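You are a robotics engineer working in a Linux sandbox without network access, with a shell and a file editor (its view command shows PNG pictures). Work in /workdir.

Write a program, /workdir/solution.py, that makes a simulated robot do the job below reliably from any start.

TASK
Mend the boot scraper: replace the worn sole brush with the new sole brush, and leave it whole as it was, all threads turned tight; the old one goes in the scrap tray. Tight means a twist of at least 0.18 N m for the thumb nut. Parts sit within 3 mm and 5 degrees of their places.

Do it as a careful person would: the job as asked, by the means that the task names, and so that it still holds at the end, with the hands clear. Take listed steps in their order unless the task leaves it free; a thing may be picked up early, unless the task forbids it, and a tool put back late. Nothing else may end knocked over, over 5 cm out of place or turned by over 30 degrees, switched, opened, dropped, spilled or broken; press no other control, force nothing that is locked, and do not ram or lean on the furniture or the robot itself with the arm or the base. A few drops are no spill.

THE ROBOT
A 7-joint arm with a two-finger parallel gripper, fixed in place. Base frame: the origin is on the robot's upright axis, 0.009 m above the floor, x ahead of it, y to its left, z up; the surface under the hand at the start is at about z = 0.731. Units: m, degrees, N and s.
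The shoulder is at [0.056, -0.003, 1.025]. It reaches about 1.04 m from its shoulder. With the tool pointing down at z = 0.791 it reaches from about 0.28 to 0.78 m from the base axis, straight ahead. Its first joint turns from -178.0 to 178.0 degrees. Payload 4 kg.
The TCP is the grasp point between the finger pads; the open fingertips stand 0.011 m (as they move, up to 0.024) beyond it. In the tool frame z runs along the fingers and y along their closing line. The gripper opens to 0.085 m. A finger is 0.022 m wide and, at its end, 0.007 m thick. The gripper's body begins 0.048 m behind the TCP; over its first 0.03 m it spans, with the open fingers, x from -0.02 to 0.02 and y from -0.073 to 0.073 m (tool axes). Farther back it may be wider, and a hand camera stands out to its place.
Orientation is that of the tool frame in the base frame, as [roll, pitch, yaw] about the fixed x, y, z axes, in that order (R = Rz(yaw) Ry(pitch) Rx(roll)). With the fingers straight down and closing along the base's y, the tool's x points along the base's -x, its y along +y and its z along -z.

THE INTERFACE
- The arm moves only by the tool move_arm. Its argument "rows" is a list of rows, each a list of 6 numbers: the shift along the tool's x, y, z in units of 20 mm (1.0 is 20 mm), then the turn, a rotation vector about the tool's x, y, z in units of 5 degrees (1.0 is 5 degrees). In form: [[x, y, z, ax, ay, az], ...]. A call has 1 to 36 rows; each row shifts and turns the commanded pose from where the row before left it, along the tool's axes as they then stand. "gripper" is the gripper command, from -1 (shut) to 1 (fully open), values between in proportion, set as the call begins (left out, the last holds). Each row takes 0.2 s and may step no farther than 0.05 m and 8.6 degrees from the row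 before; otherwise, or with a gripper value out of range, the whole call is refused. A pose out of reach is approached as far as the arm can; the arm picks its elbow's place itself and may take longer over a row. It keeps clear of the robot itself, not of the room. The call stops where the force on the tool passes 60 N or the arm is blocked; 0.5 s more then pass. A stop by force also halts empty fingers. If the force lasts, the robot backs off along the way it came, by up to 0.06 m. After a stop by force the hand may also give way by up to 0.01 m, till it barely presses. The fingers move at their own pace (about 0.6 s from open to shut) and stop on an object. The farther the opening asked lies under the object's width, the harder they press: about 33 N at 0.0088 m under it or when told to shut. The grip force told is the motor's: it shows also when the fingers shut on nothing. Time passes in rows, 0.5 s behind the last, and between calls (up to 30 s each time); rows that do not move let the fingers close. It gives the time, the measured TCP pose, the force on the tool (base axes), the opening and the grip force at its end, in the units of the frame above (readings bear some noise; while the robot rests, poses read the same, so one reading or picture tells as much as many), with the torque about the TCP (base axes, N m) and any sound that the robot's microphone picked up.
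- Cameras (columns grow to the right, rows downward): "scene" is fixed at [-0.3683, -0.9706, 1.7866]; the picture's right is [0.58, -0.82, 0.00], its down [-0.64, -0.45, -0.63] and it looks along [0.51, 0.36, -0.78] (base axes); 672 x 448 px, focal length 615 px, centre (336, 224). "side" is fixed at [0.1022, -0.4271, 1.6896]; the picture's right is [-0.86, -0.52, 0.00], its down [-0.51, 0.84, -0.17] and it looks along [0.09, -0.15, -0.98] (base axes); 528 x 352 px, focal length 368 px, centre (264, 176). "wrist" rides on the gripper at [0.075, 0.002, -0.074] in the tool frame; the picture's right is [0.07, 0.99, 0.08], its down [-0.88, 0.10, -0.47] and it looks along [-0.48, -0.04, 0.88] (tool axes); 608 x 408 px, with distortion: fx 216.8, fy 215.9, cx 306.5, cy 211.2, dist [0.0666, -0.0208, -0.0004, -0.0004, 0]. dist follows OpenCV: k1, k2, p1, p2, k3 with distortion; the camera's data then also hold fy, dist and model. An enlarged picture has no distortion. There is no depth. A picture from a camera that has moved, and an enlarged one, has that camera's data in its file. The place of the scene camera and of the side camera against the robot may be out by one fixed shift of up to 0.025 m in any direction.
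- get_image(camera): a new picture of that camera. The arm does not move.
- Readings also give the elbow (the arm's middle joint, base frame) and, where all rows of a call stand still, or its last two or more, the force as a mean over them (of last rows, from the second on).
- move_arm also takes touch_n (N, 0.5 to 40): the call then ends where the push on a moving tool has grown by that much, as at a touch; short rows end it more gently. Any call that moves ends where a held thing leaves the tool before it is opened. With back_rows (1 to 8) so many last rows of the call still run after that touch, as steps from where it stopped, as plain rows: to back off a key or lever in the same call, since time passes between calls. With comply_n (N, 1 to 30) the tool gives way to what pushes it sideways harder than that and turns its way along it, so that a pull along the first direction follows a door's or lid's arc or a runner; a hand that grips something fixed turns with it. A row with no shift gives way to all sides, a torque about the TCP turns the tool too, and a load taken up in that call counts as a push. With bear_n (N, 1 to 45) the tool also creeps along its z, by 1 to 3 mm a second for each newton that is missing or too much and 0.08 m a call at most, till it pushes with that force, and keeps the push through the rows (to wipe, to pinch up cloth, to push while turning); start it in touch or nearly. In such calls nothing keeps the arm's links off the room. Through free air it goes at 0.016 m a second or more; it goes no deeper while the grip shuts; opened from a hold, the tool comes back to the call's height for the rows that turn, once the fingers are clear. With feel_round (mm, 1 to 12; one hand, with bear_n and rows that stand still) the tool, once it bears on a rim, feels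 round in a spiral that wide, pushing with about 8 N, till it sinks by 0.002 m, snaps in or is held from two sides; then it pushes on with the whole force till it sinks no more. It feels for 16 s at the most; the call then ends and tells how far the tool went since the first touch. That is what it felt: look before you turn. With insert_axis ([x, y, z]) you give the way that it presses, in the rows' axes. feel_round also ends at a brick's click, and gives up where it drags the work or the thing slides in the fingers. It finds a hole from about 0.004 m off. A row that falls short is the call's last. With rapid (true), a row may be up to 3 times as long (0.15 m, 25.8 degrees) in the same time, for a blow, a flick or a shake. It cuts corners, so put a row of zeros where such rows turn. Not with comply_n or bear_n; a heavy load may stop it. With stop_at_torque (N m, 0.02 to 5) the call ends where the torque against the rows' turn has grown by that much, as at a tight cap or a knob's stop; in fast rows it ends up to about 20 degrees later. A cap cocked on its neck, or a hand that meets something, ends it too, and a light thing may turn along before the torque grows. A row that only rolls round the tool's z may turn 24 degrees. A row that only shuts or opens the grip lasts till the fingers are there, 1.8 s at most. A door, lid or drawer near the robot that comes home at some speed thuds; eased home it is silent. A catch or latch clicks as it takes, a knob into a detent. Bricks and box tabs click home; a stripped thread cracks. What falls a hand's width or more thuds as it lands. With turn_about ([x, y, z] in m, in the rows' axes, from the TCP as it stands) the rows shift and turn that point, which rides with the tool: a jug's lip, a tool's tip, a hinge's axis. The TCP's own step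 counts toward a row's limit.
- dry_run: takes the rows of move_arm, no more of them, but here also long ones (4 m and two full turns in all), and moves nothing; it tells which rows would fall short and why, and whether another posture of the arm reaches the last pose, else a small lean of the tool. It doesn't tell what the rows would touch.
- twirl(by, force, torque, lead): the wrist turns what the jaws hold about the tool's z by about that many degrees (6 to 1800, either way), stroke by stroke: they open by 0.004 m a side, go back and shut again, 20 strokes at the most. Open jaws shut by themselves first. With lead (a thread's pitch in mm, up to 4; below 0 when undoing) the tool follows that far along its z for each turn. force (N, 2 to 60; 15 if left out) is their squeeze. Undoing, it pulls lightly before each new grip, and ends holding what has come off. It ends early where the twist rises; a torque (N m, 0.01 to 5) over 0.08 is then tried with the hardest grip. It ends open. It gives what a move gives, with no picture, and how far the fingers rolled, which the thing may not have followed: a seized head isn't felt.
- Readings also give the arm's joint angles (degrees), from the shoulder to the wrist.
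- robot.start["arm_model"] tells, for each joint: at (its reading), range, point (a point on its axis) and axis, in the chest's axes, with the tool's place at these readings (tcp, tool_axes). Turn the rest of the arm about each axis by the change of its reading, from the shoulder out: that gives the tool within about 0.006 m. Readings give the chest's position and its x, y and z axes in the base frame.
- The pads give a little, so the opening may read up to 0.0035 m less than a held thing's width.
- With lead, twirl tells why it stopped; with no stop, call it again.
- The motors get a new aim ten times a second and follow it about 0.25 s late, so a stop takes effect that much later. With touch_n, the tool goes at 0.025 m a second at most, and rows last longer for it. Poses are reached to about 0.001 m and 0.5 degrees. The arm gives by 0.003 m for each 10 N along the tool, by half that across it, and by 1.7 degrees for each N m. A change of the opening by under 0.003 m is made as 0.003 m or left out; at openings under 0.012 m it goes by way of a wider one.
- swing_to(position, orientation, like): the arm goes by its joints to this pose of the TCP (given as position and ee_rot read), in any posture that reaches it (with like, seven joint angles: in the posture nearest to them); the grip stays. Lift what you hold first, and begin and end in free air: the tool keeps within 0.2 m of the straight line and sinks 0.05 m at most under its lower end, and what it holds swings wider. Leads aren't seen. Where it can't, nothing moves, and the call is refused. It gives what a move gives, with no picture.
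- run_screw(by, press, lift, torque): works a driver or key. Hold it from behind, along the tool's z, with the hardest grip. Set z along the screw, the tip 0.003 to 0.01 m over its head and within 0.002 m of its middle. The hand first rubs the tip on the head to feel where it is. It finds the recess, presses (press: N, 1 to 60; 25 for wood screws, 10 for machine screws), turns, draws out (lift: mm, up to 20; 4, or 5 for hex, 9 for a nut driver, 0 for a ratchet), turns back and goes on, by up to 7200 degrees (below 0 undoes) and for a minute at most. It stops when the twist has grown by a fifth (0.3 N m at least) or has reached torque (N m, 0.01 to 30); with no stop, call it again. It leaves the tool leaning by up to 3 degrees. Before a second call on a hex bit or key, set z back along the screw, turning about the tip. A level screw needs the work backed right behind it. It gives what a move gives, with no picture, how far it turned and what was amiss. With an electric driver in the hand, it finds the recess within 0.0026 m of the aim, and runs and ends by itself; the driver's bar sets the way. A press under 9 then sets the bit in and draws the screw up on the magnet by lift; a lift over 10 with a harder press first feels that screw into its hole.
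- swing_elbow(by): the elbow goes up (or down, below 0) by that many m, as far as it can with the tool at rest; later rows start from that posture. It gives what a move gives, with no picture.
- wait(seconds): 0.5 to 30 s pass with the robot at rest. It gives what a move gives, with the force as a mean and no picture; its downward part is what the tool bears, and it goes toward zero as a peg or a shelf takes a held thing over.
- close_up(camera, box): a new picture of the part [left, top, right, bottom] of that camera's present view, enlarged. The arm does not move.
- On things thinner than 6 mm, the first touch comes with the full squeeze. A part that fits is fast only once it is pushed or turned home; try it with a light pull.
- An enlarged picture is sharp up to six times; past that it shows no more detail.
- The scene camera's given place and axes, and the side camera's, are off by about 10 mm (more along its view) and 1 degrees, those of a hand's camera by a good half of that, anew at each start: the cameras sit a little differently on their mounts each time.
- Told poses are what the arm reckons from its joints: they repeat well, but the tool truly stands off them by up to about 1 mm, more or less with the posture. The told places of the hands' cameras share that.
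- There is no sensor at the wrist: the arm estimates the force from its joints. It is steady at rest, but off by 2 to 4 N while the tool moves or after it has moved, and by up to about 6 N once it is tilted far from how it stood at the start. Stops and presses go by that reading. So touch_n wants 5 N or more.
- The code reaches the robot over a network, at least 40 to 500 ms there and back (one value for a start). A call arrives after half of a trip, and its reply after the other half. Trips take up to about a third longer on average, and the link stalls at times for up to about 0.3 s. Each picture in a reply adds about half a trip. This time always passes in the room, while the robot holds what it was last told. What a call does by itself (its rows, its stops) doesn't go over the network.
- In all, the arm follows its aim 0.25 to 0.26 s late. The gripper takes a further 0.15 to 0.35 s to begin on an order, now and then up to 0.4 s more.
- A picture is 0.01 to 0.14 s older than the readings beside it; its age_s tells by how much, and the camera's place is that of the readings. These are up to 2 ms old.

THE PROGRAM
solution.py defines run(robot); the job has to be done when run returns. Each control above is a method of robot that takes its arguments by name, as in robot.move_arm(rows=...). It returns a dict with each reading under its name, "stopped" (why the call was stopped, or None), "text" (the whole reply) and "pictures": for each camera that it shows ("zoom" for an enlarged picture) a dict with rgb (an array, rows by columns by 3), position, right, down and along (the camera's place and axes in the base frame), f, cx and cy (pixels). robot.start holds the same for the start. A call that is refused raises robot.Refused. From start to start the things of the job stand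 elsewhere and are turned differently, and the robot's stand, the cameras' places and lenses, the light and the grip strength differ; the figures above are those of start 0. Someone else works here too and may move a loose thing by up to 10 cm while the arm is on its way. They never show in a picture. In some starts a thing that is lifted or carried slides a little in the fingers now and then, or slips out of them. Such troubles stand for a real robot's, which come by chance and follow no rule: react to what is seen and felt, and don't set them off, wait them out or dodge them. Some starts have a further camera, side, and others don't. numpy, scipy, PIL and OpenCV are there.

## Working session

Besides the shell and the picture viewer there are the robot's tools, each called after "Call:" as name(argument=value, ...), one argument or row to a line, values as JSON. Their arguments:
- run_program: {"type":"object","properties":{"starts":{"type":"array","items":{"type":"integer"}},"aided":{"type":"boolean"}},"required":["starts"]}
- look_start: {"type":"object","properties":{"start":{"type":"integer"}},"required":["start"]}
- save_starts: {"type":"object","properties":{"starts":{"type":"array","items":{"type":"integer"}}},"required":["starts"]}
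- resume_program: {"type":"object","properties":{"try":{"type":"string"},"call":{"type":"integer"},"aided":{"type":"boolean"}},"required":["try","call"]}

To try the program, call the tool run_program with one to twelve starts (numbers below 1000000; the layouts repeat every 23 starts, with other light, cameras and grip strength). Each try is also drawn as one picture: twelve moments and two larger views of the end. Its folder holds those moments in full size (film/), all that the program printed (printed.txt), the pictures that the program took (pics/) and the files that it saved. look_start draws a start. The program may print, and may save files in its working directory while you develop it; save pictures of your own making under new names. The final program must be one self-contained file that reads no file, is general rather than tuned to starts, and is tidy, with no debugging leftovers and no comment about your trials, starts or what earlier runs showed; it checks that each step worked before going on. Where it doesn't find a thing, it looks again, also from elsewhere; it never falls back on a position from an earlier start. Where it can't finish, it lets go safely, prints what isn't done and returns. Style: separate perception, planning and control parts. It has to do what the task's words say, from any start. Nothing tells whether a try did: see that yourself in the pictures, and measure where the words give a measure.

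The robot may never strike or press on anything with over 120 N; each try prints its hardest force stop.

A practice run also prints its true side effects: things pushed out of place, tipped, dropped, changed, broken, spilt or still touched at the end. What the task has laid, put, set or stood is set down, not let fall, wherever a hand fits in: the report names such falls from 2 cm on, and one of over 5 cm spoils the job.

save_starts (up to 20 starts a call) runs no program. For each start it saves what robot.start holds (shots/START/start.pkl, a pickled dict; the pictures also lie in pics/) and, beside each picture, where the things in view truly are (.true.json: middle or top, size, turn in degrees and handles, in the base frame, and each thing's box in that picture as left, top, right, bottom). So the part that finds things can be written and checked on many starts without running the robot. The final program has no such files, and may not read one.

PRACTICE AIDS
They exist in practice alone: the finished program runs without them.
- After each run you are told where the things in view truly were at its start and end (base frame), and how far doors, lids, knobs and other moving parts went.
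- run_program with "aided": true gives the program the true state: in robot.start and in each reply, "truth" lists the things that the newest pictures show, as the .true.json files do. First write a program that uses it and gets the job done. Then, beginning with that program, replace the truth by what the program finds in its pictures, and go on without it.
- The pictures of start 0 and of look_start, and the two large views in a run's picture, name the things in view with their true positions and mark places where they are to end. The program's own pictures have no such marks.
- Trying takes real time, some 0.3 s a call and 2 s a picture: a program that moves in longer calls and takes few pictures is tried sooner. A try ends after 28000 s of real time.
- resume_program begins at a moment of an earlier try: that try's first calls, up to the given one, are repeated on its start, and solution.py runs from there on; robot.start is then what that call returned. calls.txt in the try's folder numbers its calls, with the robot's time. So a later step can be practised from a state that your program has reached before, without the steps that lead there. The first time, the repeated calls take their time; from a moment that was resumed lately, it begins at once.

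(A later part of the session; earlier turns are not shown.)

Call:
run_program(
  starts=[0,2,4,5,7,8,11,12,15,17],
  aided=true,
)

```text
start 0: the program ran to its end; ended at 901 s after 299 calls; force stops 0; side effects: none; picture: runs/026_start0/film.png
truly, at the start (base frame, m): boot scraper middle [0.25, -0.543, 0.779], turned -135.0 degrees; new sole brush middle [0.142, -0.757, 0.752], turned 45.0 degrees; thumb nut middle [0.179, -0.474, 0.766], turned -135.0 degrees; thumb nut middle [0.32, -0.612, 0.768], turned -117.0 degrees; worn sole brush middle [0.25, -0.543, 0.76], turned -135.0 degrees; scrap tray top [0.361, -0.362, 0.735], turned -131.0 degrees; scrap tray middle [0.361, -0.362, 0.745], turned -131.0 degrees; long stud middle [0.469, -0.134, 0.754], turned -146.0 degrees; short stud middle [0.506, -0.109, 0.752], turned -146.0 degrees
truly, at the end (base frame, m): boot scraper middle [0.249, -0.543, 0.779], turned -135.0 degrees; new sole brush middle [0.25, -0.543, 0.76], turned 46.0 degrees; thumb nut middle [0.13, -0.526, 0.749], turned -109.0 degrees; thumb nut middle [0.206, -0.896, 0.745], turned -124.0 degrees; worn sole brush middle [0.361, -0.363, 0.756], turned -131.0 degrees; scrap tray top [0.361, -0.362, 0.735], turned -131.0 degrees; nozzle middle [0.036, -0.791, 0.77], turned -77.0 degrees; drip cup middle [-0.072, -0.797, 0.739], turned -125.0 degrees; air tube middle [0.025, -0.91, 0.806], turned -91.0 degrees
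TEST DROP refit_nut/start_nut/rise/send 6 8
Could not screw the far thumb nut tight: the thing slipped out of the fingers.
Could not screw the far thumb nut tight: the thumb nut does not stand where it should.
Could not screw the far thumb nut tight: the thumb nut was not found.
Could not screw the far thumb nut tight: the thumb nut was not found.
Could not screw the far thumb nut tight: the thumb nut was not found.
Could not screw the far thumb nut tight: the thumb nut was not found.
Could not screw the far thumb nut tight: the thumb nut was not found.
Could not screw the far thumb nut tight: the thumb nut was not found.
Not done: screw the far thumb nut tight; screw the near thumb nut tight; leave the scraper where it stood.
wall 801 s, 298 calls

start 2: the program ran to its end; ended at 1278 s after 275 calls; force stops 0; side effects: none; picture: runs/026_start2/film.png
truly, at the start (base frame, m): boot scraper middle [0.23, -0.567, 0.79], turned -148.0 degrees; new sole brush middle [0.064, -0.688, 0.763], turned -145.0 degrees; thumb nut middle [0.178, -0.483, 0.777], turned 4.0 degrees; thumb nut middle [0.282, -0.651, 0.778], turned -7.0 degrees; worn sole brush middle [0.23, -0.567, 0.77], turned -148.0 degrees; scrap tray top [0.398, -0.459, 0.745], turned -148.0 degrees
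truly, at the end (base frame, m): boot scraper middle [0.23, -0.567, 0.79], turned -148.0 degrees; new sole brush middle [0.231, -0.566, 0.77], turned -148.0 degrees; thumb nut middle [0.178, -0.483, 0.776], turned 174.0 degrees; thumb nut middle [0.282, -0.651, 0.776], turned -88.0 degrees; worn sole brush middle [0.399, -0.46, 0.767], turned -148.0 degrees; scrap tray top [0.398, -0.459, 0.745], turned -148.0 degrees; scrap tray middle [0.398, -0.459, 0.755], turned -148.0 degrees; long stud middle [0.53, -0.224, 0.764], turned -136.0 degrees; leaflet middle [0.378, -0.889, 0.866], turned -155.0 degrees
TEST DROP refit_nut/start_nut/rise/send 8 8
Could not screw the far thumb nut tight: the thing slipped out of the fingers.
TEST DROP refit_nut/start_nut/send 4 36
Could not screw the near thumb nut tight: the thing slipped out of the fingers.
Could not screw the near thumb nut tight: the thumb nut does not stand where it should.
The boot scraper is mended.
wall 1248 s, 272 calls

start 4: the program ran to its end; ended at 974 s after 354 calls; force stops 0; side effects: none; picture: runs/026_start4/film.png
truly, at the start (base frame, m): boot scraper middle [0.293, -0.591, 0.787], turned -127.0 degrees; new sole brush middle [0.23, -0.776, 0.761], turned 47.0 degrees; thumb nut middle [0.216, -0.533, 0.774], turned 18.0 degrees; thumb nut middle [0.37, -0.648, 0.776], turned 142.0 degrees; worn sole brush middle [0.293, -0.591, 0.768], turned -127.0 degrees; scrap tray top [0.44, -0.478, 0.744], turned -134.0 degrees
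truly, at the end (base frame, m): boot scraper middle [0.293, -0.591, 0.787], turned -127.0 degrees; new sole brush middle [0.293, -0.591, 0.768], turned 53.0 degrees; thumb nut middle [0.176, -0.591, 0.757], turned -143.0 degrees; thumb nut middle [0.411, -0.591, 0.757], turned 154.0 degrees; worn sole brush middle [0.438, -0.479, 0.764], turned -133.0 degrees; scrap tray top [0.439, -0.478, 0.744], turned -134.0 degrees; scrap tray middle [0.439, -0.478, 0.753], turned -134.0 degrees; long stud middle [0.549, -0.265, 0.763], turned -123.0 degrees
Could not seat the new brush on the studs: the thing slipped out of the fingers.
Could not seat the new brush on the studs: something is in the fingers' way.
Could not seat the new brush on the studs: the thing slipped out of the fingers.
TEST DROP refit_nut/start_nut/send 9 16
Could not screw the far thumb nut tight: the thing slipped out of the fingers.
Could not screw the far thumb nut tight: the thumb nut does not stand where it should.
solution.py:1702: UserWarning: Gimbal lock detected. Setting third angle to zero since it is not possible to uniquely determine all angles.
  dbg('nut way', way.start, way.goal, way.start * way.grip, way.goal * way.grip, way.cost)
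Could not screw the far thumb nut tight: the thing slipped out of the fingers.
Could not screw the far thumb nut tight: the arm did not get to its pose.
Could not screw the far thumb nut tight: the arm did not get to its pose.
Could not screw the far thumb nut tight: the arm did not get to its pose.
Could not screw the far thumb nut tight: the arm did not get to its pose.
Could not screw the far thumb nut tight: the arm did not get to its pose.
Not done: screw the far thumb nut tight; screw the near thumb nut tight; leave the scraper where it stood.
wall 837 s, 353 calls

start 5: the program ran to its end; ended at 1263 s after 380 calls; force stops 0; side effects: none; picture: runs/026_start5/film.png
truly, at the start (base frame, m): boot scraper middle [0.214, -0.565, 0.791], turned -140.0 degrees; new sole brush middle [0.023, -0.686, 0.763], turned -161.0 degrees; thumb nut middle [0.149, -0.488, 0.778], turned 15.0 degrees; thumb nut middle [0.279, -0.642, 0.778], turned -153.0 degrees; worn sole brush middle [0.214, -0.565, 0.771], turned -140.0 degrees; scrap tray top [0.354, -0.444, 0.745], turned -135.0 degrees
truly, at the end (base frame, m): boot scraper middle [0.214, -0.564, 0.791], turned -140.0 degrees; new sole brush middle [0.213, -0.564, 0.771], turned -140.0 degrees; thumb nut middle [0.149, -0.487, 0.777], turned -138.0 degrees; thumb nut middle [0.279, -0.642, 0.777], turned -129.0 degrees; worn sole brush middle [0.353, -0.445, 0.767], turned -135.0 degrees; scrap tray top [0.354, -0.444, 0.745], turned -135.0 degrees; scrap tray middle [0.354, -0.444, 0.755], turned -135.0 degrees; leaflet middle [0.464, -0.76, 0.864], turned -140.0 degrees; nozzle middle [-0.005, -0.842, 0.778], turned -123.0 degrees; long stud middle [0.463, -0.187, 0.764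], turned -153.0 degrees
Could not seat the new brush on the studs: the thing slipped out of the fingers.
Could not seat the new brush on the studs: the thing slipped out of the fingers.
Could not seat the new brush on the studs: the thing slipped out of the fingers.
TEST DROP refit_nut/start_nut/rise/send 3 8
Could not screw the far thumb nut tight: the thing slipped out of the fingers.
TEST DROP refit_nut/start_nut/send 1 7
Could not screw the near thumb nut tight: the thing slipped out of the fingers.
The boot scraper is mended.
wall 1238 s, 377 calls

start 7: the program ran to its end; ended at 1212 s after 361 calls; force stops 0; side effects: none; picture: runs/026_start7/film.png
truly, at the start (base frame, m): boot scraper middle [0.256, -0.642, 0.791], turned -156.0 degrees; new sole brush middle [0.05, -0.705, 0.764], turned -126.0 degrees; thumb nut middle [0.215, -0.552, 0.778], turned 82.0 degrees; thumb nut middle [0.297, -0.733, 0.777], turned -156.0 degrees; worn sole brush middle [0.256, -0.642, 0.771], turned -156.0 degrees; scrap tray top [0.388, -0.484, 0.746], turned -138.0 degrees; long stud middle [0.498, -0.228, 0.765], turned -167.0 degrees; short stud middle [0.542, -0.218, 0.763], turned -167.0 degrees; short stud middle [0.586, -0.208, 0.763], turned -167.0 degrees; stud holder middle [0.586, -0.208, 0.75], turned -167.0 degrees; cricket shoe middle [0.72, -0.297, 0.84], turned -139.0 degrees; long stud middle [0.63, -0.198, 0.765], turned -167.0 degrees
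truly, at the end (base frame, m): boot scraper middle [0.255, -0.644, 0.791], turned -156.0 degrees; new sole brush middle [0.255, -0.645, 0.771], turned -156.0 degrees; thumb nut middle [0.214, -0.554, 0.777], turned 46.0 degrees; thumb nut middle [0.295, -0.735, 0.777], turned -83.0 degrees; worn sole brush middle [0.388, -0.485, 0.767], turned -138.0 degrees; scrap tray top [0.388, -0.484, 0.746], turned -138.0 degrees; scrap tray middle [0.388, -0.484, 0.756], turned -138.0 degrees; leaflet middle [0.519, -0.82, 0.869], turned -129.0 degrees; nozzle middle [0.013, -0.881, 0.779], turned -169.0 degrees
TEST DROP refit_nut/start_nut/rise/send 4 8
Could not screw the far thumb nut tight: the thing slipped out of the fingers.
TEST DROP refit_nut/start_nut/send 2 7
Could not screw the near thumb nut tight: the thing slipped out of the fingers.
Could not screw the near thumb nut tight: the thumb nut does not stand where it should.
Could not screw the near thumb nut tight: the thread did not take the thumb nut.
Could not screw the near thumb nut tight: the thread did not take the thumb nut.
The boot scraper is mended.
wall 1146 s, 358 calls

start 8: the program ran to its end; ended at 1273 s after 395 calls; force stops 0; side effects: none; picture: runs/026_start8/film.png
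truly, at the start (base frame, m): boot scraper middle [0.154, -0.596, 0.783], turned -123.0 degrees; new sole brush middle [0.056, -0.791, 0.756], turned -129.0 degrees; thumb nut middle [0.07, -0.541, 0.771], turned 133.0 degrees; thumb nut middle [0.238, -0.65, 0.772], turned 120.0 degrees; worn sole brush middle [0.154, -0.596, 0.764], turned -123.0 degrees; scrap tray top [0.321, -0.461, 0.738], turned -140.0 degrees
truly, at the end (base frame, m): boot scraper middle [0.154, -0.595, 0.783], turned -123.0 degrees; new sole brush middle [0.154, -0.595, 0.764], turned -122.0 degrees; thumb nut middle [0.039, -0.579, 0.757], turned -31.0 degrees; thumb nut middle [0.238, -0.649, 0.77], turned 2.0 degrees; worn sole brush middle [0.322, -0.463, 0.76], turned -140.0 degrees; scrap tray top [0.321, -0.461, 0.738], turned -140.0 degrees; drip cup middle [-0.079, -0.848, 0.742], turned 177.0 degrees; scrap tray middle [0.321, -0.461, 0.748], turned -140.0 degrees; nozzle middle [-0.012, -0.916, 0.773], turned -168.0 degrees; air tube middle [0.019, -1.022, 0.809], turned -107.0 degrees
TEST DROP refit_nut/start_nut/send 6 14
Could not screw the far thumb nut tight: the thing slipped out of the fingers.
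Could not screw the far thumb nut tight: the thumb nut does not stand where it should.
Could not screw the far thumb nut tight: the fingers shut to 0 mm, not 29 mm.
TEST DROP refit_nut/start_nut/send 5 36
Could not screw the near thumb nut tight: the thing slipped out of the fingers.
Could not screw the near thumb nut tight: the thumb nut does not stand where it should.
solution.py:1702: UserWarning: Gimbal lock detected. Setting third angle to zero since it is not possible to uniquely determine all angles.
  dbg('nut way', way.start, way.goal, way.start * way.grip, way.goal * way.grip, way.cost)
Could not screw the near thumb nut tight: something is in the fingers' way.
Could not screw the near thumb nut tight: something is in the fingers' way.
Could not screw the near thumb nut tight: something is in the fingers' way.
Could not screw the near thumb nut tight: something is in the fingers' way.
Could not screw the near thumb nut tight: something is in the fingers' way.
Could not screw the near thumb nut tight: something is in the fingers' way.
Not done: screw the near thumb nut tight; leave the scraper where it stood.
wall 1167 s, 392 calls

start 11: the program ran to its end; ended at 729 s after 240 calls; force stops 0; side effects: none; picture: runs/026_start11/film.png
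truly, at the start (base frame, m): boot scraper middle [0.152, -0.566, 0.794], turned -135.0 degrees; new sole brush middle [0.033, -0.75, 0.768], turned -155.0 degrees; thumb nut middle [0.085, -0.5, 0.782], turned 129.0 degrees; thumb nut middle [0.22, -0.633, 0.781], turned -135.0 degrees; worn sole brush middle [0.152, -0.566, 0.775], turned -135.0 degrees; scrap tray top [0.287, -0.447, 0.751], turned -128.0 degrees; scrap tray middle [0.287, -0.447, 0.761], turned -128.0 degrees; long stud middle [0.424, -0.131, 0.77], turned -158.0 degrees; cricket shoe middle [0.596, -0.215, 0.845], turned -135.0 degrees; short stud middle [0.465, -0.114, 0.768], turned -158.0 degrees
truly, at the end (base frame, m): boot scraper middle [0.152, -0.566, 0.794], turned -135.0 degrees; new sole brush middle [0.152, -0.566, 0.775], turned -135.0 degrees; thumb nut middle [0.036, -0.55, 0.764], turned 152.0 degrees; thumb nut middle [0.204, -0.696, 0.762], turned 3.0 degrees; worn sole brush middle [0.289, -0.448, 0.772], turned -128.0 degrees; scrap tray top [0.287, -0.447, 0.751], turned -128.0 degrees; scrap tray middle [0.287, -0.447, 0.761], turned -128.0 degrees
TEST DROP refit_nut/start_nut/send 10 18
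Could not screw the far thumb nut tight: the thing slipped out of the fingers.
Could not screw the far thumb nut tight: the thumb nut does not stand where it should.
Could not screw the far thumb nut tight: the scrap tray was not found.
Could not screw the far thumb nut tight: the scrap tray was not found.
Could not screw the far thumb nut tight: the scrap tray was not found.
Could not screw the far thumb nut tight: the scrap tray was not found.
Could not screw the far thumb nut tight: the scrap tray was not found.
Could not screw the far thumb nut tight: the scrap tray was not found.
Not done: screw the far thumb nut tight; screw the near thumb nut tight; leave the scraper where it stood.
wall 640 s, 239 calls

start 12: the program ran to its end; ended at 1283 s after 367 calls; force stops 0; side effects: none; picture: runs/026_start12/film.png
truly, at the start (base frame, m): boot scraper middle [0.197, -0.65, 0.781], turned -139.0 degrees; new sole brush middle [-0.015, -0.709, 0.753], turned -128.0 degrees; thumb nut middle [0.131, -0.575, 0.767], turned -139.0 degrees; thumb nut middle [0.263, -0.725, 0.769], turned -67.0 degrees; worn sole brush middle [0.197, -0.65, 0.761], turned -139.0 degrees; scrap tray top [0.329, -0.508, 0.736], turned -136.0 degrees; scrap tray middle [0.329, -0.508, 0.745], turned -136.0 degrees; long stud middle [0.506, -0.329, 0.755], turned -121.0 degrees; short stud middle [0.529, -0.29, 0.752], turned -121.0 degrees
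truly, at the end (base frame, m): boot scraper middle [0.171, -0.613, 0.781], turned -138.0 degrees; new sole brush middle [0.171, -0.613, 0.761], turned -138.0 degrees; thumb nut middle [0.084, -0.595, 0.749], turned -108.0 degrees; thumb nut middle [0.237, -0.687, 0.767], turned -5.0 degrees; worn sole brush middle [0.331, -0.509, 0.757], turned -136.0 degrees; scrap tray top [0.329, -0.508, 0.736], turned -136.0 degrees; scrap tray middle [0.329, -0.508, 0.745], turned -136.0 degrees
TEST DROP refit_nut/start_nut/rise/send 8 8
Could not screw the far thumb nut tight: the thing slipped out of the fingers.
TEST DROP refit_nut/start_nut/send 6 36
Could not screw the near thumb nut tight: the thing slipped out of the fingers.
Could not screw the near thumb nut tight: the thumb nut does not stand where it should.
Could not screw the near thumb nut tight: the scrap tray does not stay in one place.
Could not screw the near thumb nut tight: the scrap tray does not stay in one place.
Could not screw the near thumb nut tight: the scrap tray was not found.
Could not screw the near thumb nut tight: the scrap tray was not found.
Could not screw the near thumb nut tight: the scrap tray was not found.
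Could not screw the near thumb nut tight: the scrap tray was not found.
Not done: screw the near thumb nut tight; leave the scraper where it stood.
wall 1189 s, 364 calls

start 15: the program ran to its end; ended at 1113 s after 232 calls; force stops 0; side effects: none; picture: runs/026_start15/film.png
truly, at the start (base frame, m): boot scraper middle [0.511, 0.309, 0.785], turned -60.0 degrees; new sole brush middle [0.722, 0.202, 0.758], turned 129.0 degrees; thumb nut middle [0.425, 0.259, 0.772], turned -60.0 degrees; thumb nut middle [0.598, 0.36, 0.773], turned -14.0 degrees; worn sole brush middle [0.511, 0.309, 0.766], turned -60.0 degrees; scrap tray top [0.43, 0.518, 0.74], turned -64.0 degrees; scrap tray middle [0.43, 0.518, 0.75], turned -64.0 degrees
truly, at the end (base frame, m): boot scraper middle [0.511, 0.309, 0.785], turned -60.0 degrees; new sole brush middle [0.512, 0.309, 0.766], turned 120.0 degrees; thumb nut middle [0.425, 0.259, 0.772], turned -30.0 degrees; thumb nut middle [0.597, 0.359, 0.772], turned 9.0 degrees; worn sole brush middle [0.428, 0.518, 0.762], turned -65.0 degrees; scrap tray top [0.43, 0.518, 0.74], turned -64.0 degrees; scrap tray middle [0.43, 0.518, 0.75], turned -64.0 degrees; nozzle middle [0.777, 0.089, 0.773], turned -62.0 degrees; air tube middle [0.85, 0.087, 0.811], turned -113.0 degrees
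TEST DROP refit_nut/start_nut/rise/send 6 8
Could not screw the far thumb nut tight: the thing slipped out of the fingers.
TEST DROP refit_nut/start_nut/send 1 8
Could not screw the near thumb nut tight: the thing slipped out of the fingers.
The boot scraper is mended.
wall 1086 s, 229 calls

start 17: the program ran to its end; ended at 1000 s after 348 calls; force stops 0; side effects: none; picture: runs/026_start17/film.png
truly, at the start (base frame, m): boot scraper middle [0.54, -0.365, 0.782], turned -114.0 degrees; new sole brush middle [0.506, -0.565, 0.755], turned -109.0 degrees; thumb nut middle [0.45, -0.325, 0.771], turned -148.0 degrees; thumb nut middle [0.629, -0.405, 0.77], turned 131.0 degrees; worn sole brush middle [0.54, -0.365, 0.763], turned -114.0 degrees; scrap tray top [0.588, -0.156, 0.738], turned -107.0 degrees; scrap tray middle [0.588, -0.156, 0.748], turned -107.0 degrees
truly, at the end (base frame, m): boot scraper middle [0.54, -0.365, 0.782], turned -114.0 degrees; new sole brush middle [0.539, -0.365, 0.763], turned -114.0 degrees; thumb nut middle [0.273, -0.703, 0.748], turned -115.0 degrees; thumb nut middle [0.629, -0.404, 0.769], turned -120.0 degrees; worn sole brush middle [0.588, -0.156, 0.759], turned -106.0 degrees; scrap tray top [0.588, -0.156, 0.738], turned -107.0 degrees; nozzle middle [0.513, -0.666, 0.773], turned -94.0 degrees; air tube middle [0.54, -0.75, 0.809], turned -123.0 degrees
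TEST DROP refit_nut/start_nut/rise/send 6 8
Could not screw the far thumb nut tight: the thing slipped out of the fingers.
TEST DROP refit_nut/start_nut/send 8 36
Could not screw the near thumb nut tight: the thing slipped out of the fingers.
Could not screw the near thumb nut tight: the thumb nut does not stand where it should.
Could not screw the near thumb nut tight: the thumb nut was not found.
Could not screw the near thumb nut tight: the thumb nut was not found.
Could not screw the near thumb nut tight: the thumb nut was not found.
Could not screw the near thumb nut tight: the thumb nut was not found.
Could not screw the near thumb nut tight: the thumb nut was not found.
Could not screw the near thumb nut tight: the thumb nut was not found.
Not done: screw the near thumb nut tight; leave the scraper where it stood.
wall 910 s, 345 calls
```

```bash
cd /workdir && cat tr.sh key.sh; grep -n "Could not\|@@\|## way\|## stray" runs/026_start5/trace.txt | cut -c1-330
```

```text
#!/bin/bash
# compact trace view: tr.sh run [from] [to]
awk -v a=${2:-0} -v b=${3:-99999} '/^[0-9]+ w/{n=$1} n>=a&&n<=b' runs/$1/trace.txt | sed -e "s/ w[0-9]* / /" -e "s/'//g" -e 's/, /,/g' -e 's/: /:/g' -e 's/stopped in row \([0-9]*\):the force on the tool changed.*/TOUCH\1/' -e 's/EXTRA \[\(scene\|side\|wrist\|zoom\|picture\).*//' -e 's/^\([0-9]*\) [a-z_]*\//\1 /' -e 's/ move_arm//' -e 's/ \(get_image\|close_up\).*//' | { if [ -z "$J" ]; then sed -e 's/ j\[[^]]*\]//' -e 's/ M\[[^]]*\]//'; else cat; fi; } | cut -c1-${W:-210}
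#!/bin/bash
# key lines of a trace: key.sh run [from] [to]
./tr.sh $1 $2 $3 | grep -E "${K:-@@|Could|TEST|## (way|stray|new brush|match)|TOUCH|stopped|settle|TRUE (worn|new)}" | sed -e 's/\(## stray [^P]*P[^P]*\) P.*/\1/' -e 's/\.\([0-9][0-9][0-9]\)[0-9]\+/.\1/g' | cut -c1-${W:-200}
1:@@ find the things
44:@@ take off the near thumb nut
72:@@ take off the far thumb nut
100:@@ lay the worn brush in the scrap tray
109:## way P[0.213, -0.5647, 0.7488] r[0.0, 0.0, -50.09] P[0.3517, -0.4434, 0.7448] r[0.0, 0.0, -45.0] P[-0.0709, 0.0, 0.027] r[180.0, -25.0, 0.0] 0.0515 0.0122
140:@@ seat the new brush on the studs
153:## way P[0.0219, -0.6858, 0.7409] r[0.0, 0.0, -71.52] P[0.2128, -0.5649, 0.7488] r[0.0, 0.0, -50.1] P[-0.0709, 0.0, 0.027] r[180.0, -25.0, 0.0] 0.0515 0.0155
170:Could not seat the new brush on the studs: the thing slipped out of the fingers.
175:@@ seat the new brush on the studs
189:## stray [0.0214, -0.6872, 0.7409] P[0.0242, -0.6835, 0.7412] r[0.64, 0.15, 109.37] P[0.2127, -0.5648, 0.7409] r[0.0, 0.0, -50.11] P[0.3517, -0.4434, 0.7409] r[0.0, 0.0, -45.0] P[0.0219, -0.6858, 0.7409] r[0.0, 0.0, -71.52] [-0.0974, -0.0735, 0.0277] [0.097, -0.0751, 0.0277]
191:## way P[0.0244, -0.6833, 0.7409] r[0.0, 0.0, -70.63] P[0.0219, -0.6858, 0.7409] r[0.0, 0.0, -71.52] P[-0.0709, 0.0, 0.027] r[180.0, -25.0, 0.0] 0.0515 0.0119
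231:## way P[0.0218, -0.6857, 0.7409] r[0.0, 0.0, -71.24] P[0.2126, -0.5649, 0.7488] r[0.0, 0.0, -50.1] P[-0.0709, 0.0, 0.027] r[180.0, -25.0, 0.0] 0.0515 0.0155
267:Could not seat the new brush on the studs: the thing slipped out of the fingers.
273:@@ seat the new brush on the studs
287:## stray [0.2121, -0.5658, 0.7409] P[0.2118, -0.5647, 0.7503] r[0.78, 0.06, -50.36] P[0.2128, -0.5652, 0.7409] r[0.0, 0.0, -50.09] P[0.3517, -0.4434, 0.7409] r[0.0, 0.0, -45.0] P[0.0218, -0.6857, 0.7409] r[0.0, 0.0, -71.24] [-0.0974, -0.0735, 0.0277] [0.097, -0.0751, 0.0277]
289:## way P[0.2128, -0.5652, 0.7488] r[0.0, 0.0, -50.09] P[0.0218, -0.6857, 0.7409] r[0.0, 0.0, -71.24] P[-0.0709, 0.0, 0.027] r[180.0, -25.0, 0.0] 0.0515 0.0155
330:## way P[0.0205, -0.6841, 0.7409] r[0.0, 0.0, -71.49] P[0.2129, -0.5651, 0.7488] r[0.0, 0.0, -50.1] P[-0.0709, 0.0, 0.027] r[180.0, -25.0, 0.0] 0.0515 0.0155
344:Could not seat the new brush on the studs: the thing slipped out of the fingers.
349:@@ seat the new brush on the studs
365:## stray [0.0215, -0.6846, 0.7409] P[0.0207, -0.6837, 0.7413] r[1.22, 0.02, 106.35] P[0.2126, -0.565, 0.7409] r[0.0, 0.0, -50.07] P[0.3517, -0.4434, 0.7409] r[0.0, 0.0, -45.0] P[0.0205, -0.6841, 0.7409] r[0.0, 0.0, -71.49] [-0.0974, -0.0735, 0.0277] [0.097, -0.0751, 0.0277]
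367:## way P[0.021, -0.6836, 0.7409] r[0.0, 0.0, -73.65] P[0.0205, -0.6841, 0.7409] r[0.0, 0.0, -71.49] P[-0.0709, 0.0, 0.027] r[180.0, -25.0, 0.0] 0.0515 0.0122
405:## way P[0.0208, -0.6847, 0.7409] r[0.0, 0.0, -71.52] P[0.2126, -0.5649, 0.7488] r[0.0, 0.0, -50.1] P[-0.0709, 0.0, 0.027] r[180.0, -25.0, 0.0] 0.0515 0.0155
454:@@ screw the far thumb nut tight
473:Could not screw the far thumb nut tight: the thing slipped out of the fingers.
478:@@ screw the far thumb nut tight
524:@@ screw the near thumb nut tight
545:Could not screw the near thumb nut tight: the thing slipped out of the fingers.
550:@@ screw the near thumb nut tight
599:@@ leave the scraper where it stood
```

```bash
cd /workdir && grep -n "Could not\|@@\|## way\|## stray\|## nut way" runs/026_start4/trace.txt | cut -c1-330
```

```text
1:@@ find the things
44:@@ take off the near thumb nut
72:@@ take off the far thumb nut
99:@@ lay the worn brush in the scrap tray
108:## way P[0.2937, -0.5902, 0.7465] r[0.0, 0.0, -36.62] P[0.4389, -0.4777, 0.7428] r[0.0, 0.0, -43.0] P[-0.0711, 0.0, 0.027] r[180.0, -25.0, 0.0] 0.0488 0.016
143:@@ seat the new brush on the studs
156:## way P[0.2309, -0.7752, 0.739] r[0.0, 0.0, -42.48] P[0.2935, -0.5902, 0.7465] r[0.0, 0.0, -36.61] P[-0.0711, 0.0, 0.027] r[180.0, -25.0, 0.0] 0.0488 0.0153
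169:Could not seat the new brush on the studs: the thing slipped out of the fingers.
174:@@ seat the new brush on the studs
188:## stray [0.2314, -0.7755, 0.739] P[0.233, -0.7765, 0.7381] r[0.83, -0.47, -42.14] P[0.2938, -0.5898, 0.739] r[0.0, 0.0, -36.64] P[0.4409, -0.4777, 0.739] r[0.0, 0.0, -44.0] P[0.2309, -0.7752, 0.739] r[0.0, 0.0, -42.48] [-0.0935, -0.0701, 0.0263] [0.0931, 0.07, 0.0263]
190:## way P[0.2327, -0.7766, 0.739] r[0.0, 0.0, -42.14] P[0.2309, -0.7752, 0.739] r[0.0, 0.0, -42.48] P[-0.0694, 0.0, 0.0268] r[180.0, -20.0, 0.0] 0.0488 0.0138
194:Could not seat the new brush on the studs: something is in the fingers' way.
199:@@ seat the new brush on the studs
212:## stray [0.2327, -0.7766, 0.739] P[0.2286, -0.7263, 0.7388] r[-0.37, 0.2, -42.48] P[0.294, -0.5902, 0.739] r[0.0, 0.0, -36.62] P[0.4409, -0.4777, 0.739] r[0.0, 0.0, -44.0] P[0.2309, -0.7752, 0.739] r[0.0, 0.0, -42.48] [-0.0935, -0.0701, 0.0263] [0.0931, 0.07, 0.0263]
214:## way P[0.2287, -0.7263, 0.739] r[0.0, 0.0, -42.48] P[0.2266, -0.7557, 0.739] r[0.0, 0.0, -42.48] P[-0.0113, -0.0067, 0.0493] r[-157.2, -28.02, -11.17] 0.0431 0.1428
227:Could not seat the new brush on the studs: the thing slipped out of the fingers.
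232:@@ seat the new brush on the studs
249:## stray [0.2268, -0.7553, 0.739] P[0.2249, -0.7442, 0.737] r[0.18, 0.63, 133.12] P[0.2939, -0.5898, 0.739] r[0.0, 0.0, -36.65] P[0.4409, -0.4777, 0.739] r[0.0, 0.0, -44.0] P[0.2309, -0.7752, 0.739] r[0.0, 0.0, -42.48] [-0.0935, -0.0701, 0.0263] [0.0931, 0.07, 0.0263]
251:## way P[0.2248, -0.744, 0.739] r[0.0, 0.0, -46.88] P[0.2309, -0.7752, 0.739] r[0.0, 0.0, -42.48] P[-0.1104, 0.0, 0.0267] r[180.0, -35.0, 0.0] 0.0488 0.0197
287:## way P[0.2312, -0.7751, 0.739] r[0.0, 0.0, -42.53] P[0.2934, -0.5901, 0.7465] r[0.0, 0.0, -36.62] P[-0.0694, 0.0, 0.0268] r[180.0, -20.0, 0.0] 0.0488 0.0157
339:@@ screw the far thumb nut tight
361:Could not screw the far thumb nut tight: the thing slipped out of the fingers.
366:@@ screw the far thumb nut tight
377:Could not screw the far thumb nut tight: the thumb nut does not stand where it should.
382:@@ screw the far thumb nut tight
397:## stray nut [0.1285, 0.2563, 0.7643, 0.0905, 0.1034, 0.0345, -0.0568, -0.0643, -0.1589] P[0.373, -0.7135, 0.7486] r[180.0, 0.0, 0.0]
398:## nut way P[0.373, -0.7135, 0.7456] r[180.0, 0.0, 143.69] P[0.1131, -0.6667, 0.7456] r[180.0, 0.0, 94.55] P[0.3674, -0.7094, 0.7687] r[180.0, -20.0, -36.31] P[0.1125, -0.6598, 0.7687] r[180.0, -20.0, -85.45] 0.4303
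422:## stray nut [0.1482, 0.2847, 0.9236, 0.001, 0.0012, 0.001, 0.0245, 0.029, 0.021] P[0.1135, -0.6606, 0.7464] r[180.0, 0.0, 0.0]
423:## nut way P[0.1135, -0.6606, 0.7456] r[180.0, 0.0, 94.63] P[0.1525, -0.7029, 0.7526] r[137.49, -90.0, 0.0] P[0.1122, -0.644, 0.765] r[180.0, -55.0, -85.37] P[0.1381, -0.6897, 0.7693] r[180.0, 35.0, 137.49] 0.2257
431:Could not screw the far thumb nut tight: the thing slipped out of the fingers.
435:@@ screw the far thumb nut tight
453:## stray nut [0.8652, 0.6311, 0.0875, 0.0017, 0.0019, 0.0017, 0.0345, 0.0396, 0.026] P[0.1037, -0.6803, 0.7497] r[0.0, 0.0, 0.0]
454:## nut way P[0.1037, -0.6803, 0.7512] r[0.0, 0.0, 133.68] P[0.4113, -0.59, 0.7587] r[0.0, 0.0, 170.77] P[0.1037, -0.6803, 0.7716] r[180.0, 0.0, 133.68] P[0.4113, -0.59, 0.7791] r[180.0, 0.0, 170.77] -0.1984
477:## stray nut [0.8006, 0.5596, -0.0857, 0.2602, 0.2059, 0.0527, -0.0102, -0.02, -0.0435] P[0.4119, -0.5902, 0.7588] r[0.0, 0.0, 0.0]
479:Could not screw the far thumb nut tight: the arm did not get to its pose.
483:@@ screw the far thumb nut tight
485:Could not screw the far thumb nut tight: the arm did not get to its pose.
489:@@ screw the far thumb nut tight
491:Could not screw the far thumb nut tight: the arm did not get to its pose.
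495:@@ screw the far thumb nut tight
510:## stray nut [0.8246, 0.569, -0.1019, 0.1352, 0.0827, 0.0314, 0.1206, 0.1478, 0.0434] P[0.4121, -0.5903, 0.7589] r[0.0, 0.0, 0.0]
512:Could not screw the far thumb nut tight: the arm did not get to its pose.
516:@@ screw the far thumb nut tight
518:Could not screw the far thumb nut tight: the arm did not get to its pose.
```

```bash
cd /workdir && sed -n '423,434p;474,487p' runs/026_start4/trace.txt | cut -c1-420; echo; sed -n '154,170p;250,268p' runs/026_start5/trace.txt | grep -v TRUE | cut -c1-360
```

```text
## nut way P[0.1135, -0.6606, 0.7456] r[180.0, 0.0, 94.63] P[0.1525, -0.7029, 0.7526] r[137.49, -90.0, 0.0] P[0.1122, -0.644, 0.765] r[180.0, -55.0, -85.37] P[0.1381, -0.6897, 0.7693] r[180.0, 35.0, 137.49] 0.2257
278 w734 refit_nut/take_nut/fetch_nut/reach_round/fly/travel/send move_arm {'rows': 8, 'gripper': 0.082} t829.7 [0.1082, -0.595, 0.8887] [179.7, -54.8, -85.2] F[-0.5, -1.3, -0.8] M[-0.01, 0.13, -0.23] w0.0461 g0.0 j[-51, 45, 49, 127, -149, 46, 132] 
279 w735 refit_nut/take_nut/fetch_nut/reach_round/fly/travel/send move_arm {'rows': 7} t832.0 [0.1075, -0.5948, 0.7993] [-179.7, -55.0, -85.7] F[0.3, -1.6, -1.3] M[0.06, 0.25, -0.29] w0.0461 g0.0 j[-54, 61, 45, 127, -160, 59, 134] 
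280 w737 refit_nut/take_nut/fetch_nut/reach_round/creep/send move_arm {'rows': 15, 'touch_n': 8} t835.8 [0.1116, -0.6439, 0.7654] [-179.7, -55.0, -85.7] F[0.9, 1.4, -0.9] M[-0.28, 0.29, -0.43] w0.0461 g0.1 j[-56, 66, 43, 117, -161, 54, 131] 
281 w738 refit_nut/take_nut/fetch_nut/grip/set_opening move_arm {'rows': 1, 'gripper': -1.0} t837.7 [0.1118, -0.6439, 0.7657] [-179.7, -55.0, -85.7] F[0.88, 0.83, -1.12] M[-0.28, 0.26, -0.39] w0.0272 g39.7 j[-56, 66, 43, 117, -161, 54, 131] 
282 w738 refit_nut/take_nut/fetch_nut/grip/settle move_arm {'rows': 1} t838.6 [0.1118, -0.6439, 0.7657] [-179.7, -55.0, -85.7] F[0.83, 0.55, -1.21] M[-0.28, 0.28, -0.39] w0.0272 g40.5 j[-56, 66, 43, 117, -161, 54, 131] 
283 w740 refit_nut/take_nut/fetch_nut/fly/travel/rise/send move_arm {'rows': 6} t840.6 [0.1122, -0.6438, 0.8899] [179.7, -55.3, -85.2] F[0.8, -0.8, -3.2] M[-0.23, 0.19, -0.39] w0.0272 g39.7 j[-54, 46, 46, 118, -147, 40, 129] 
284 w743 refit_nut/take_nut/fetch_nut/fly/travel/send move_arm {'rows': 26} t845.2 [0.1317, -0.6783, 0.8889] [-180.0, 12.1, 172.0] F[-1.3, 1.1, -1.8] M[-0.2, -0.16, 0.01] w0.0 g32.4 j[-101, 64, -43, 40, -154, -81, 68] stopped in row 19: the held thing left the tool; the commanded pose is
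Could not screw the far thumb nut tight: the thing slipped out of the fingers.
285 w744 let_go/settle move_arm {'rows': 1} t846.2 [0.1315, -0.6783, 0.8891] [-180.0, 12.0, 172.1] F[-1.01, 1.58, -1.46] M[-0.25, -0.13, -0.04] w0.0 g32.2 j[-101, 64, -43, 40, -154, -81, 69] 
286 w744 let_go/release/set_opening move_arm {'rows': 1, 'gripper': -1.0} t847.2 [0.1315, -0.6783, 0.889] [-180.0, 12.0, 172.1] F[-1.02, 1.58, -1.47] M[-0.27, -0.11, -0.06] w0.0 g32.2 j[-101, 64, -43, 40, -154, -81, 69] 
287 w745 let_go/release/send move_arm {'rows': 6} t849.2 [0.1237, -0.6771, 0.9287] [-180.0, 12.0, 172.1] F[0.2, 0.6, -0.1] M[-0.01, 0.1, 0.02] w0.0 g31.9 j[-100, 62, -43, 35, -154, -86, 70] 
318 w800 refit_nut/take_nut/fetch_nut/find_nut/zoom close_up {'camera': 'wrist', 'box': [202, 63, 392, 190]}
319 w801 refit_nut/take_nut/fetch_nut/find_nut/fly/travel/send move_arm {'rows': 9, 'gripper': 1.0} t920.6 [0.2122, -0.5943, 1.0021] [180.0, -20.1, -59.0] F[1.5, 0.1, -0.3] M[0.04, 0.33, -0.09] w0.0853 g0.0 j[-112, 48, -71, 76, -130, -66, 165] 
320 w802 refit_nut/take_nut/fetch_nut/find_nut/zoom close_up {'camera': 'wrist', 'box': [100, 99, 310, 240]}
## stray nut [0.8006, 0.5596, -0.0857, 0.2602, 0.2059, 0.0527, -0.0102, -0.02, -0.0435] P[0.4119, -0.5902, 0.7588] r[0.0, 0.0, 0.0]
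321 w809 refit_nut/take_nut/fly/travel/send move_arm {'rows': 10, 'gripper': 0.082} t927.9 [0.3034, -0.5917, 0.9508] [-179.9, -10.9, -36.7] F[0.8, 0.2, 0.5] M[-0.05, 0.13, 0.08] w0.0463 g0.0 j[-94, 79, -113, 60, -88, -105, 175]  EXTRA ['out of reach, approached as far as the arm can: row 5 (row 5: joint 7 at its end (1 is at the shoulder); short by 0.025 m and 6.0 degrees)']
Could not screw the far thumb nut tight: the arm did not get to its pose.
322 w810 let_go/settle move_arm {'rows': 1} t928.9 [0.3034, -0.5918, 0.9512] [-180.0, -10.9, -36.7] F[0.7, 0.14, 0.45] M[-0.03, 0.1, 0.07] w0.0463 g0.0 j[-94, 79, -113, 60, -88, -105, 175] 
323 w810 let_go/release/set_opening move_arm {'rows': 1, 'gripper': 0.089} t929.9 [0.3034, -0.5918, 0.9511] [-180.0, -10.9, -36.7] F[0.7, 0.13, 0.44] M[-0.03, 0.13, 0.05] w0.0463 g0.0 j[-94, 79, -113, 60, -88, -105, 175] 
324 w811 let_go/release/send move_arm {'rows': 6} t931.4 [0.2988, -0.5901, 0.9639] [180.0, -10.9, -37.2] F[-0.8, 0.6, -1.6] M[-0.03, -0.15, -0.14] w0.0463 g0.1 j[-95, 76, -110, 60, -91, -104, 175]  EXTRA ['out of reach, approached as far as the arm can: row 3 (row 3: joint 7 at its end (1 is at the shoulder); short by 0.011 m and 1.0 degrees)']
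@@ screw the far thumb nut tight
325 w812 refit_nut/take_nut/draw_scraper_in/check_plate/look_down/fly/travel/send move_arm {'rows': 9} t934.0 [0.2369, -0.5108, 0.9247] [-176.0, -22.9, -81.7] F[-0.8, -1.2, -1.5] M[0.12, -0.03, 0.13] w0.0463 g0.0 j[-111, 79, -110, 103, -85, -97, 107] 
Could not screw the far thumb nut tight: the arm did not get to its pose.
326 w813 let_go/settle move_arm {'rows': 1} t934.9 [0.2372, -0.5108, 0.9246] [-176.0, -22.8, -81.6] F[-0.75, -1.24, -1.51] M[0.15, 0.0, 0.1] w0.0463 g0.1 j[-111, 79, -110, 103, -85, -97, 107] 
327 w813 let_go/release/set_opening move_arm {'rows': 1, 'gripper': 0.089} t935.9 [0.2372, -0.5108, 0.9246] [-176.0, -22.8, -81.6] F[-0.75, -1.25, -1.51] M[0.17, -0.01, 0.1] w0.0463 g0.2 j[-111, 79, -110, 103, -85, -97, 107] 

108 w532 seat_new_brush/grip_brush/reach_round/fly/travel/send move_arm {'rows': 5, 'gripper': 0.587} t508.6 [-0.0091, -0.5936, 0.8905] [-179.9, -25.0, -71.5] F[0.3, 2.2, 1.9] M[-0.16, -0.04, -0.07] w0.068 g0.1 j[-103, 35, 1, 95, -27, 32, 52] 
109 w533 seat_new_brush/grip_brush/reach_round/fly/travel/send move_arm {'rows': 6} t510.4 [-0.0084, -0.5944, 0.8222] [-179.9, -25.0, -71.5] F[-1.5, 0.2, 2.4] M[0.14, -0.17, 0.1] w0.068 g0.1 j[-106, 42, -4, 98, -29, 22, 58] 
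110 w534 seat_new_brush/grip_brush/reach_round/creep/send move_arm {'rows': 14, 'touch_n': 8} t513.8 [-0.0008, -0.6188, 0.7673] [-179.9, -25.0, -71.5] F[-1.8, 0.9, 3.4] M[0.07, -0.14, 0.09] w0.068 g0.1 j[-105, 49, -5, 94, -30, 17, 58] 
111 w535 seat_new_brush/grip_brush/look get_image {'camera': 'wrist'}
## match [0.918, 0.5221, 0.7011, 0.2433, 0.1738]
112 w536 seat_new_brush/grip_brush/grip/set_opening move_arm {'rows': 1, 'gripper': -1.0} t515.7 [-0.0007, -0.6185, 0.7673] [-179.8, -25.0, -71.4] F[-1.69, 0.96, 3.82] M[0.04, -0.18, 0.11] w0.0516 g29.8 j[-105, 49, -6, 94, -30, 17, 59] 
113 w537 seat_new_brush/grip_brush/grip/settle move_arm {'rows': 1} t516.5 [-0.0008, -0.6185, 0.7673] [-179.8, -25.0, -71.4] F[-1.76, 0.86, 3.72] M[0.18, -0.18, 0.1] w0.0516 g29.8 j[-105, 49, -6, 94, -30, 17, 58] 
114 w537 seat_new_brush/held_brush/look get_image {'camera': 'wrist'}
## held brush P[0.0213, -0.6861, 0.7409] r[-0.06, -0.02, -71.3] P[-0.0002, 0.0008, -0.0006] r[0.24, 0.02, -0.01]
115 w538 seat_new_brush/bore/zoom close_up {'camera': 'wrist', 'box': [254, 328, 365, 402]}
## bore [-0.011, -0.5905, 0.7587] [-0.0103, -0.5903, 0.7587]
116 w540 seat_new_brush/lower_onto_studs/carry/move_brush/send move_arm {'rows': 25, 'touch_n': 12} t519.5 [-0.0005, -0.6194, 0.8171] [-179.9, -25.2, -71.5] F[-2.2, 1.4, -1.0] M[-0.28, -0.32, 0.07] w0.0279 g2.9 j[-103, 44, -2, 93, -29, 23, 55] stopped in row 11: the held thing left the tool; the commanded pose is
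Could not seat the new brush on the studs: the thing slipped out of the fingers.
165 w604 seat_new_brush/lower_onto_studs/carry/held_brush/look get_image {'camera': 'wrist'}
## held brush P[0.2127, -0.5643, 0.8547] r[0.18, 0.17, -49.83] P[-0.0, -0.0, 0.0001] r[-0.02, -0.01, 0.03]
166 w604 seat_new_brush/lower_onto_studs/look_past/look get_image {'camera': 'wrist'}
167 w607 seat_new_brush/lower_onto_studs/move_brush/send move_arm {'rows': 15, 'touch_n': 10} t599.1 [0.1673, -0.5091, 0.8184] [-179.8, -25.3, -50.1] F[-2.2, 2.4, 0.2] M[-0.12, -0.29, 0.06] w0.0516 g29.9 j[-95, 36, -11, 113, -38, 14, 73] 
168 w608 seat_new_brush/lower_onto_studs/held_brush/look get_image {'camera': 'wrist'}
## held brush P[0.2136, -0.5646, 0.7924] r[0.0, -0.27, -49.84] P[-0.0003, -0.0002, -0.0004] r[0.08, 0.05, -0.04]
169 w609 seat_new_brush/lower_onto_studs/move_brush/send move_arm {'rows': 5, 'touch_n': 10} t601.0 [0.1665, -0.5097, 0.8068] [-179.9, -25.2, -50.5] F[-1.2, 1.2, -0.7] M[-0.04, -0.14, 0.04] w0.0516 g29.7 j[-96, 38, -12, 113, -38, 12, 74] 
170 w610 seat_new_brush/lower_onto_studs/held_brush/look get_image {'camera': 'wrist'}
## held brush P[0.2123, -0.5654, 0.7802] r[-0.0, -0.06, -50.3] P[0.0001, -0.0001, 0.0005] r[-0.09, -0.11, 0.02]
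171 w611 seat_new_brush/lower_onto_studs/move_brush/send move_arm {'rows': 1} t602.0 [0.1664, -0.51, 0.8064] [-180.0, -25.4, -50.5] F[-0.2, 1.0, 0.3] M[-0.1, -0.12, -0.05] w0.0512 g0.0 j[-96, 38, -13, 113, -39, 11, 74] 
Could not seat the new brush on the studs: the thing slipped out of the fingers.
172 w612 let_go/settle move_arm {'rows': 1} t603.3 [0.167, -0.5095, 0.8065] [-179.9, -25.3, -50.5] F[0.3, 1.09, 2.51] M[-0.14, -0.05, -0.01] w0.0476 g29.3 j[-96, 38, -13, 113, -39, 11, 74] 
```

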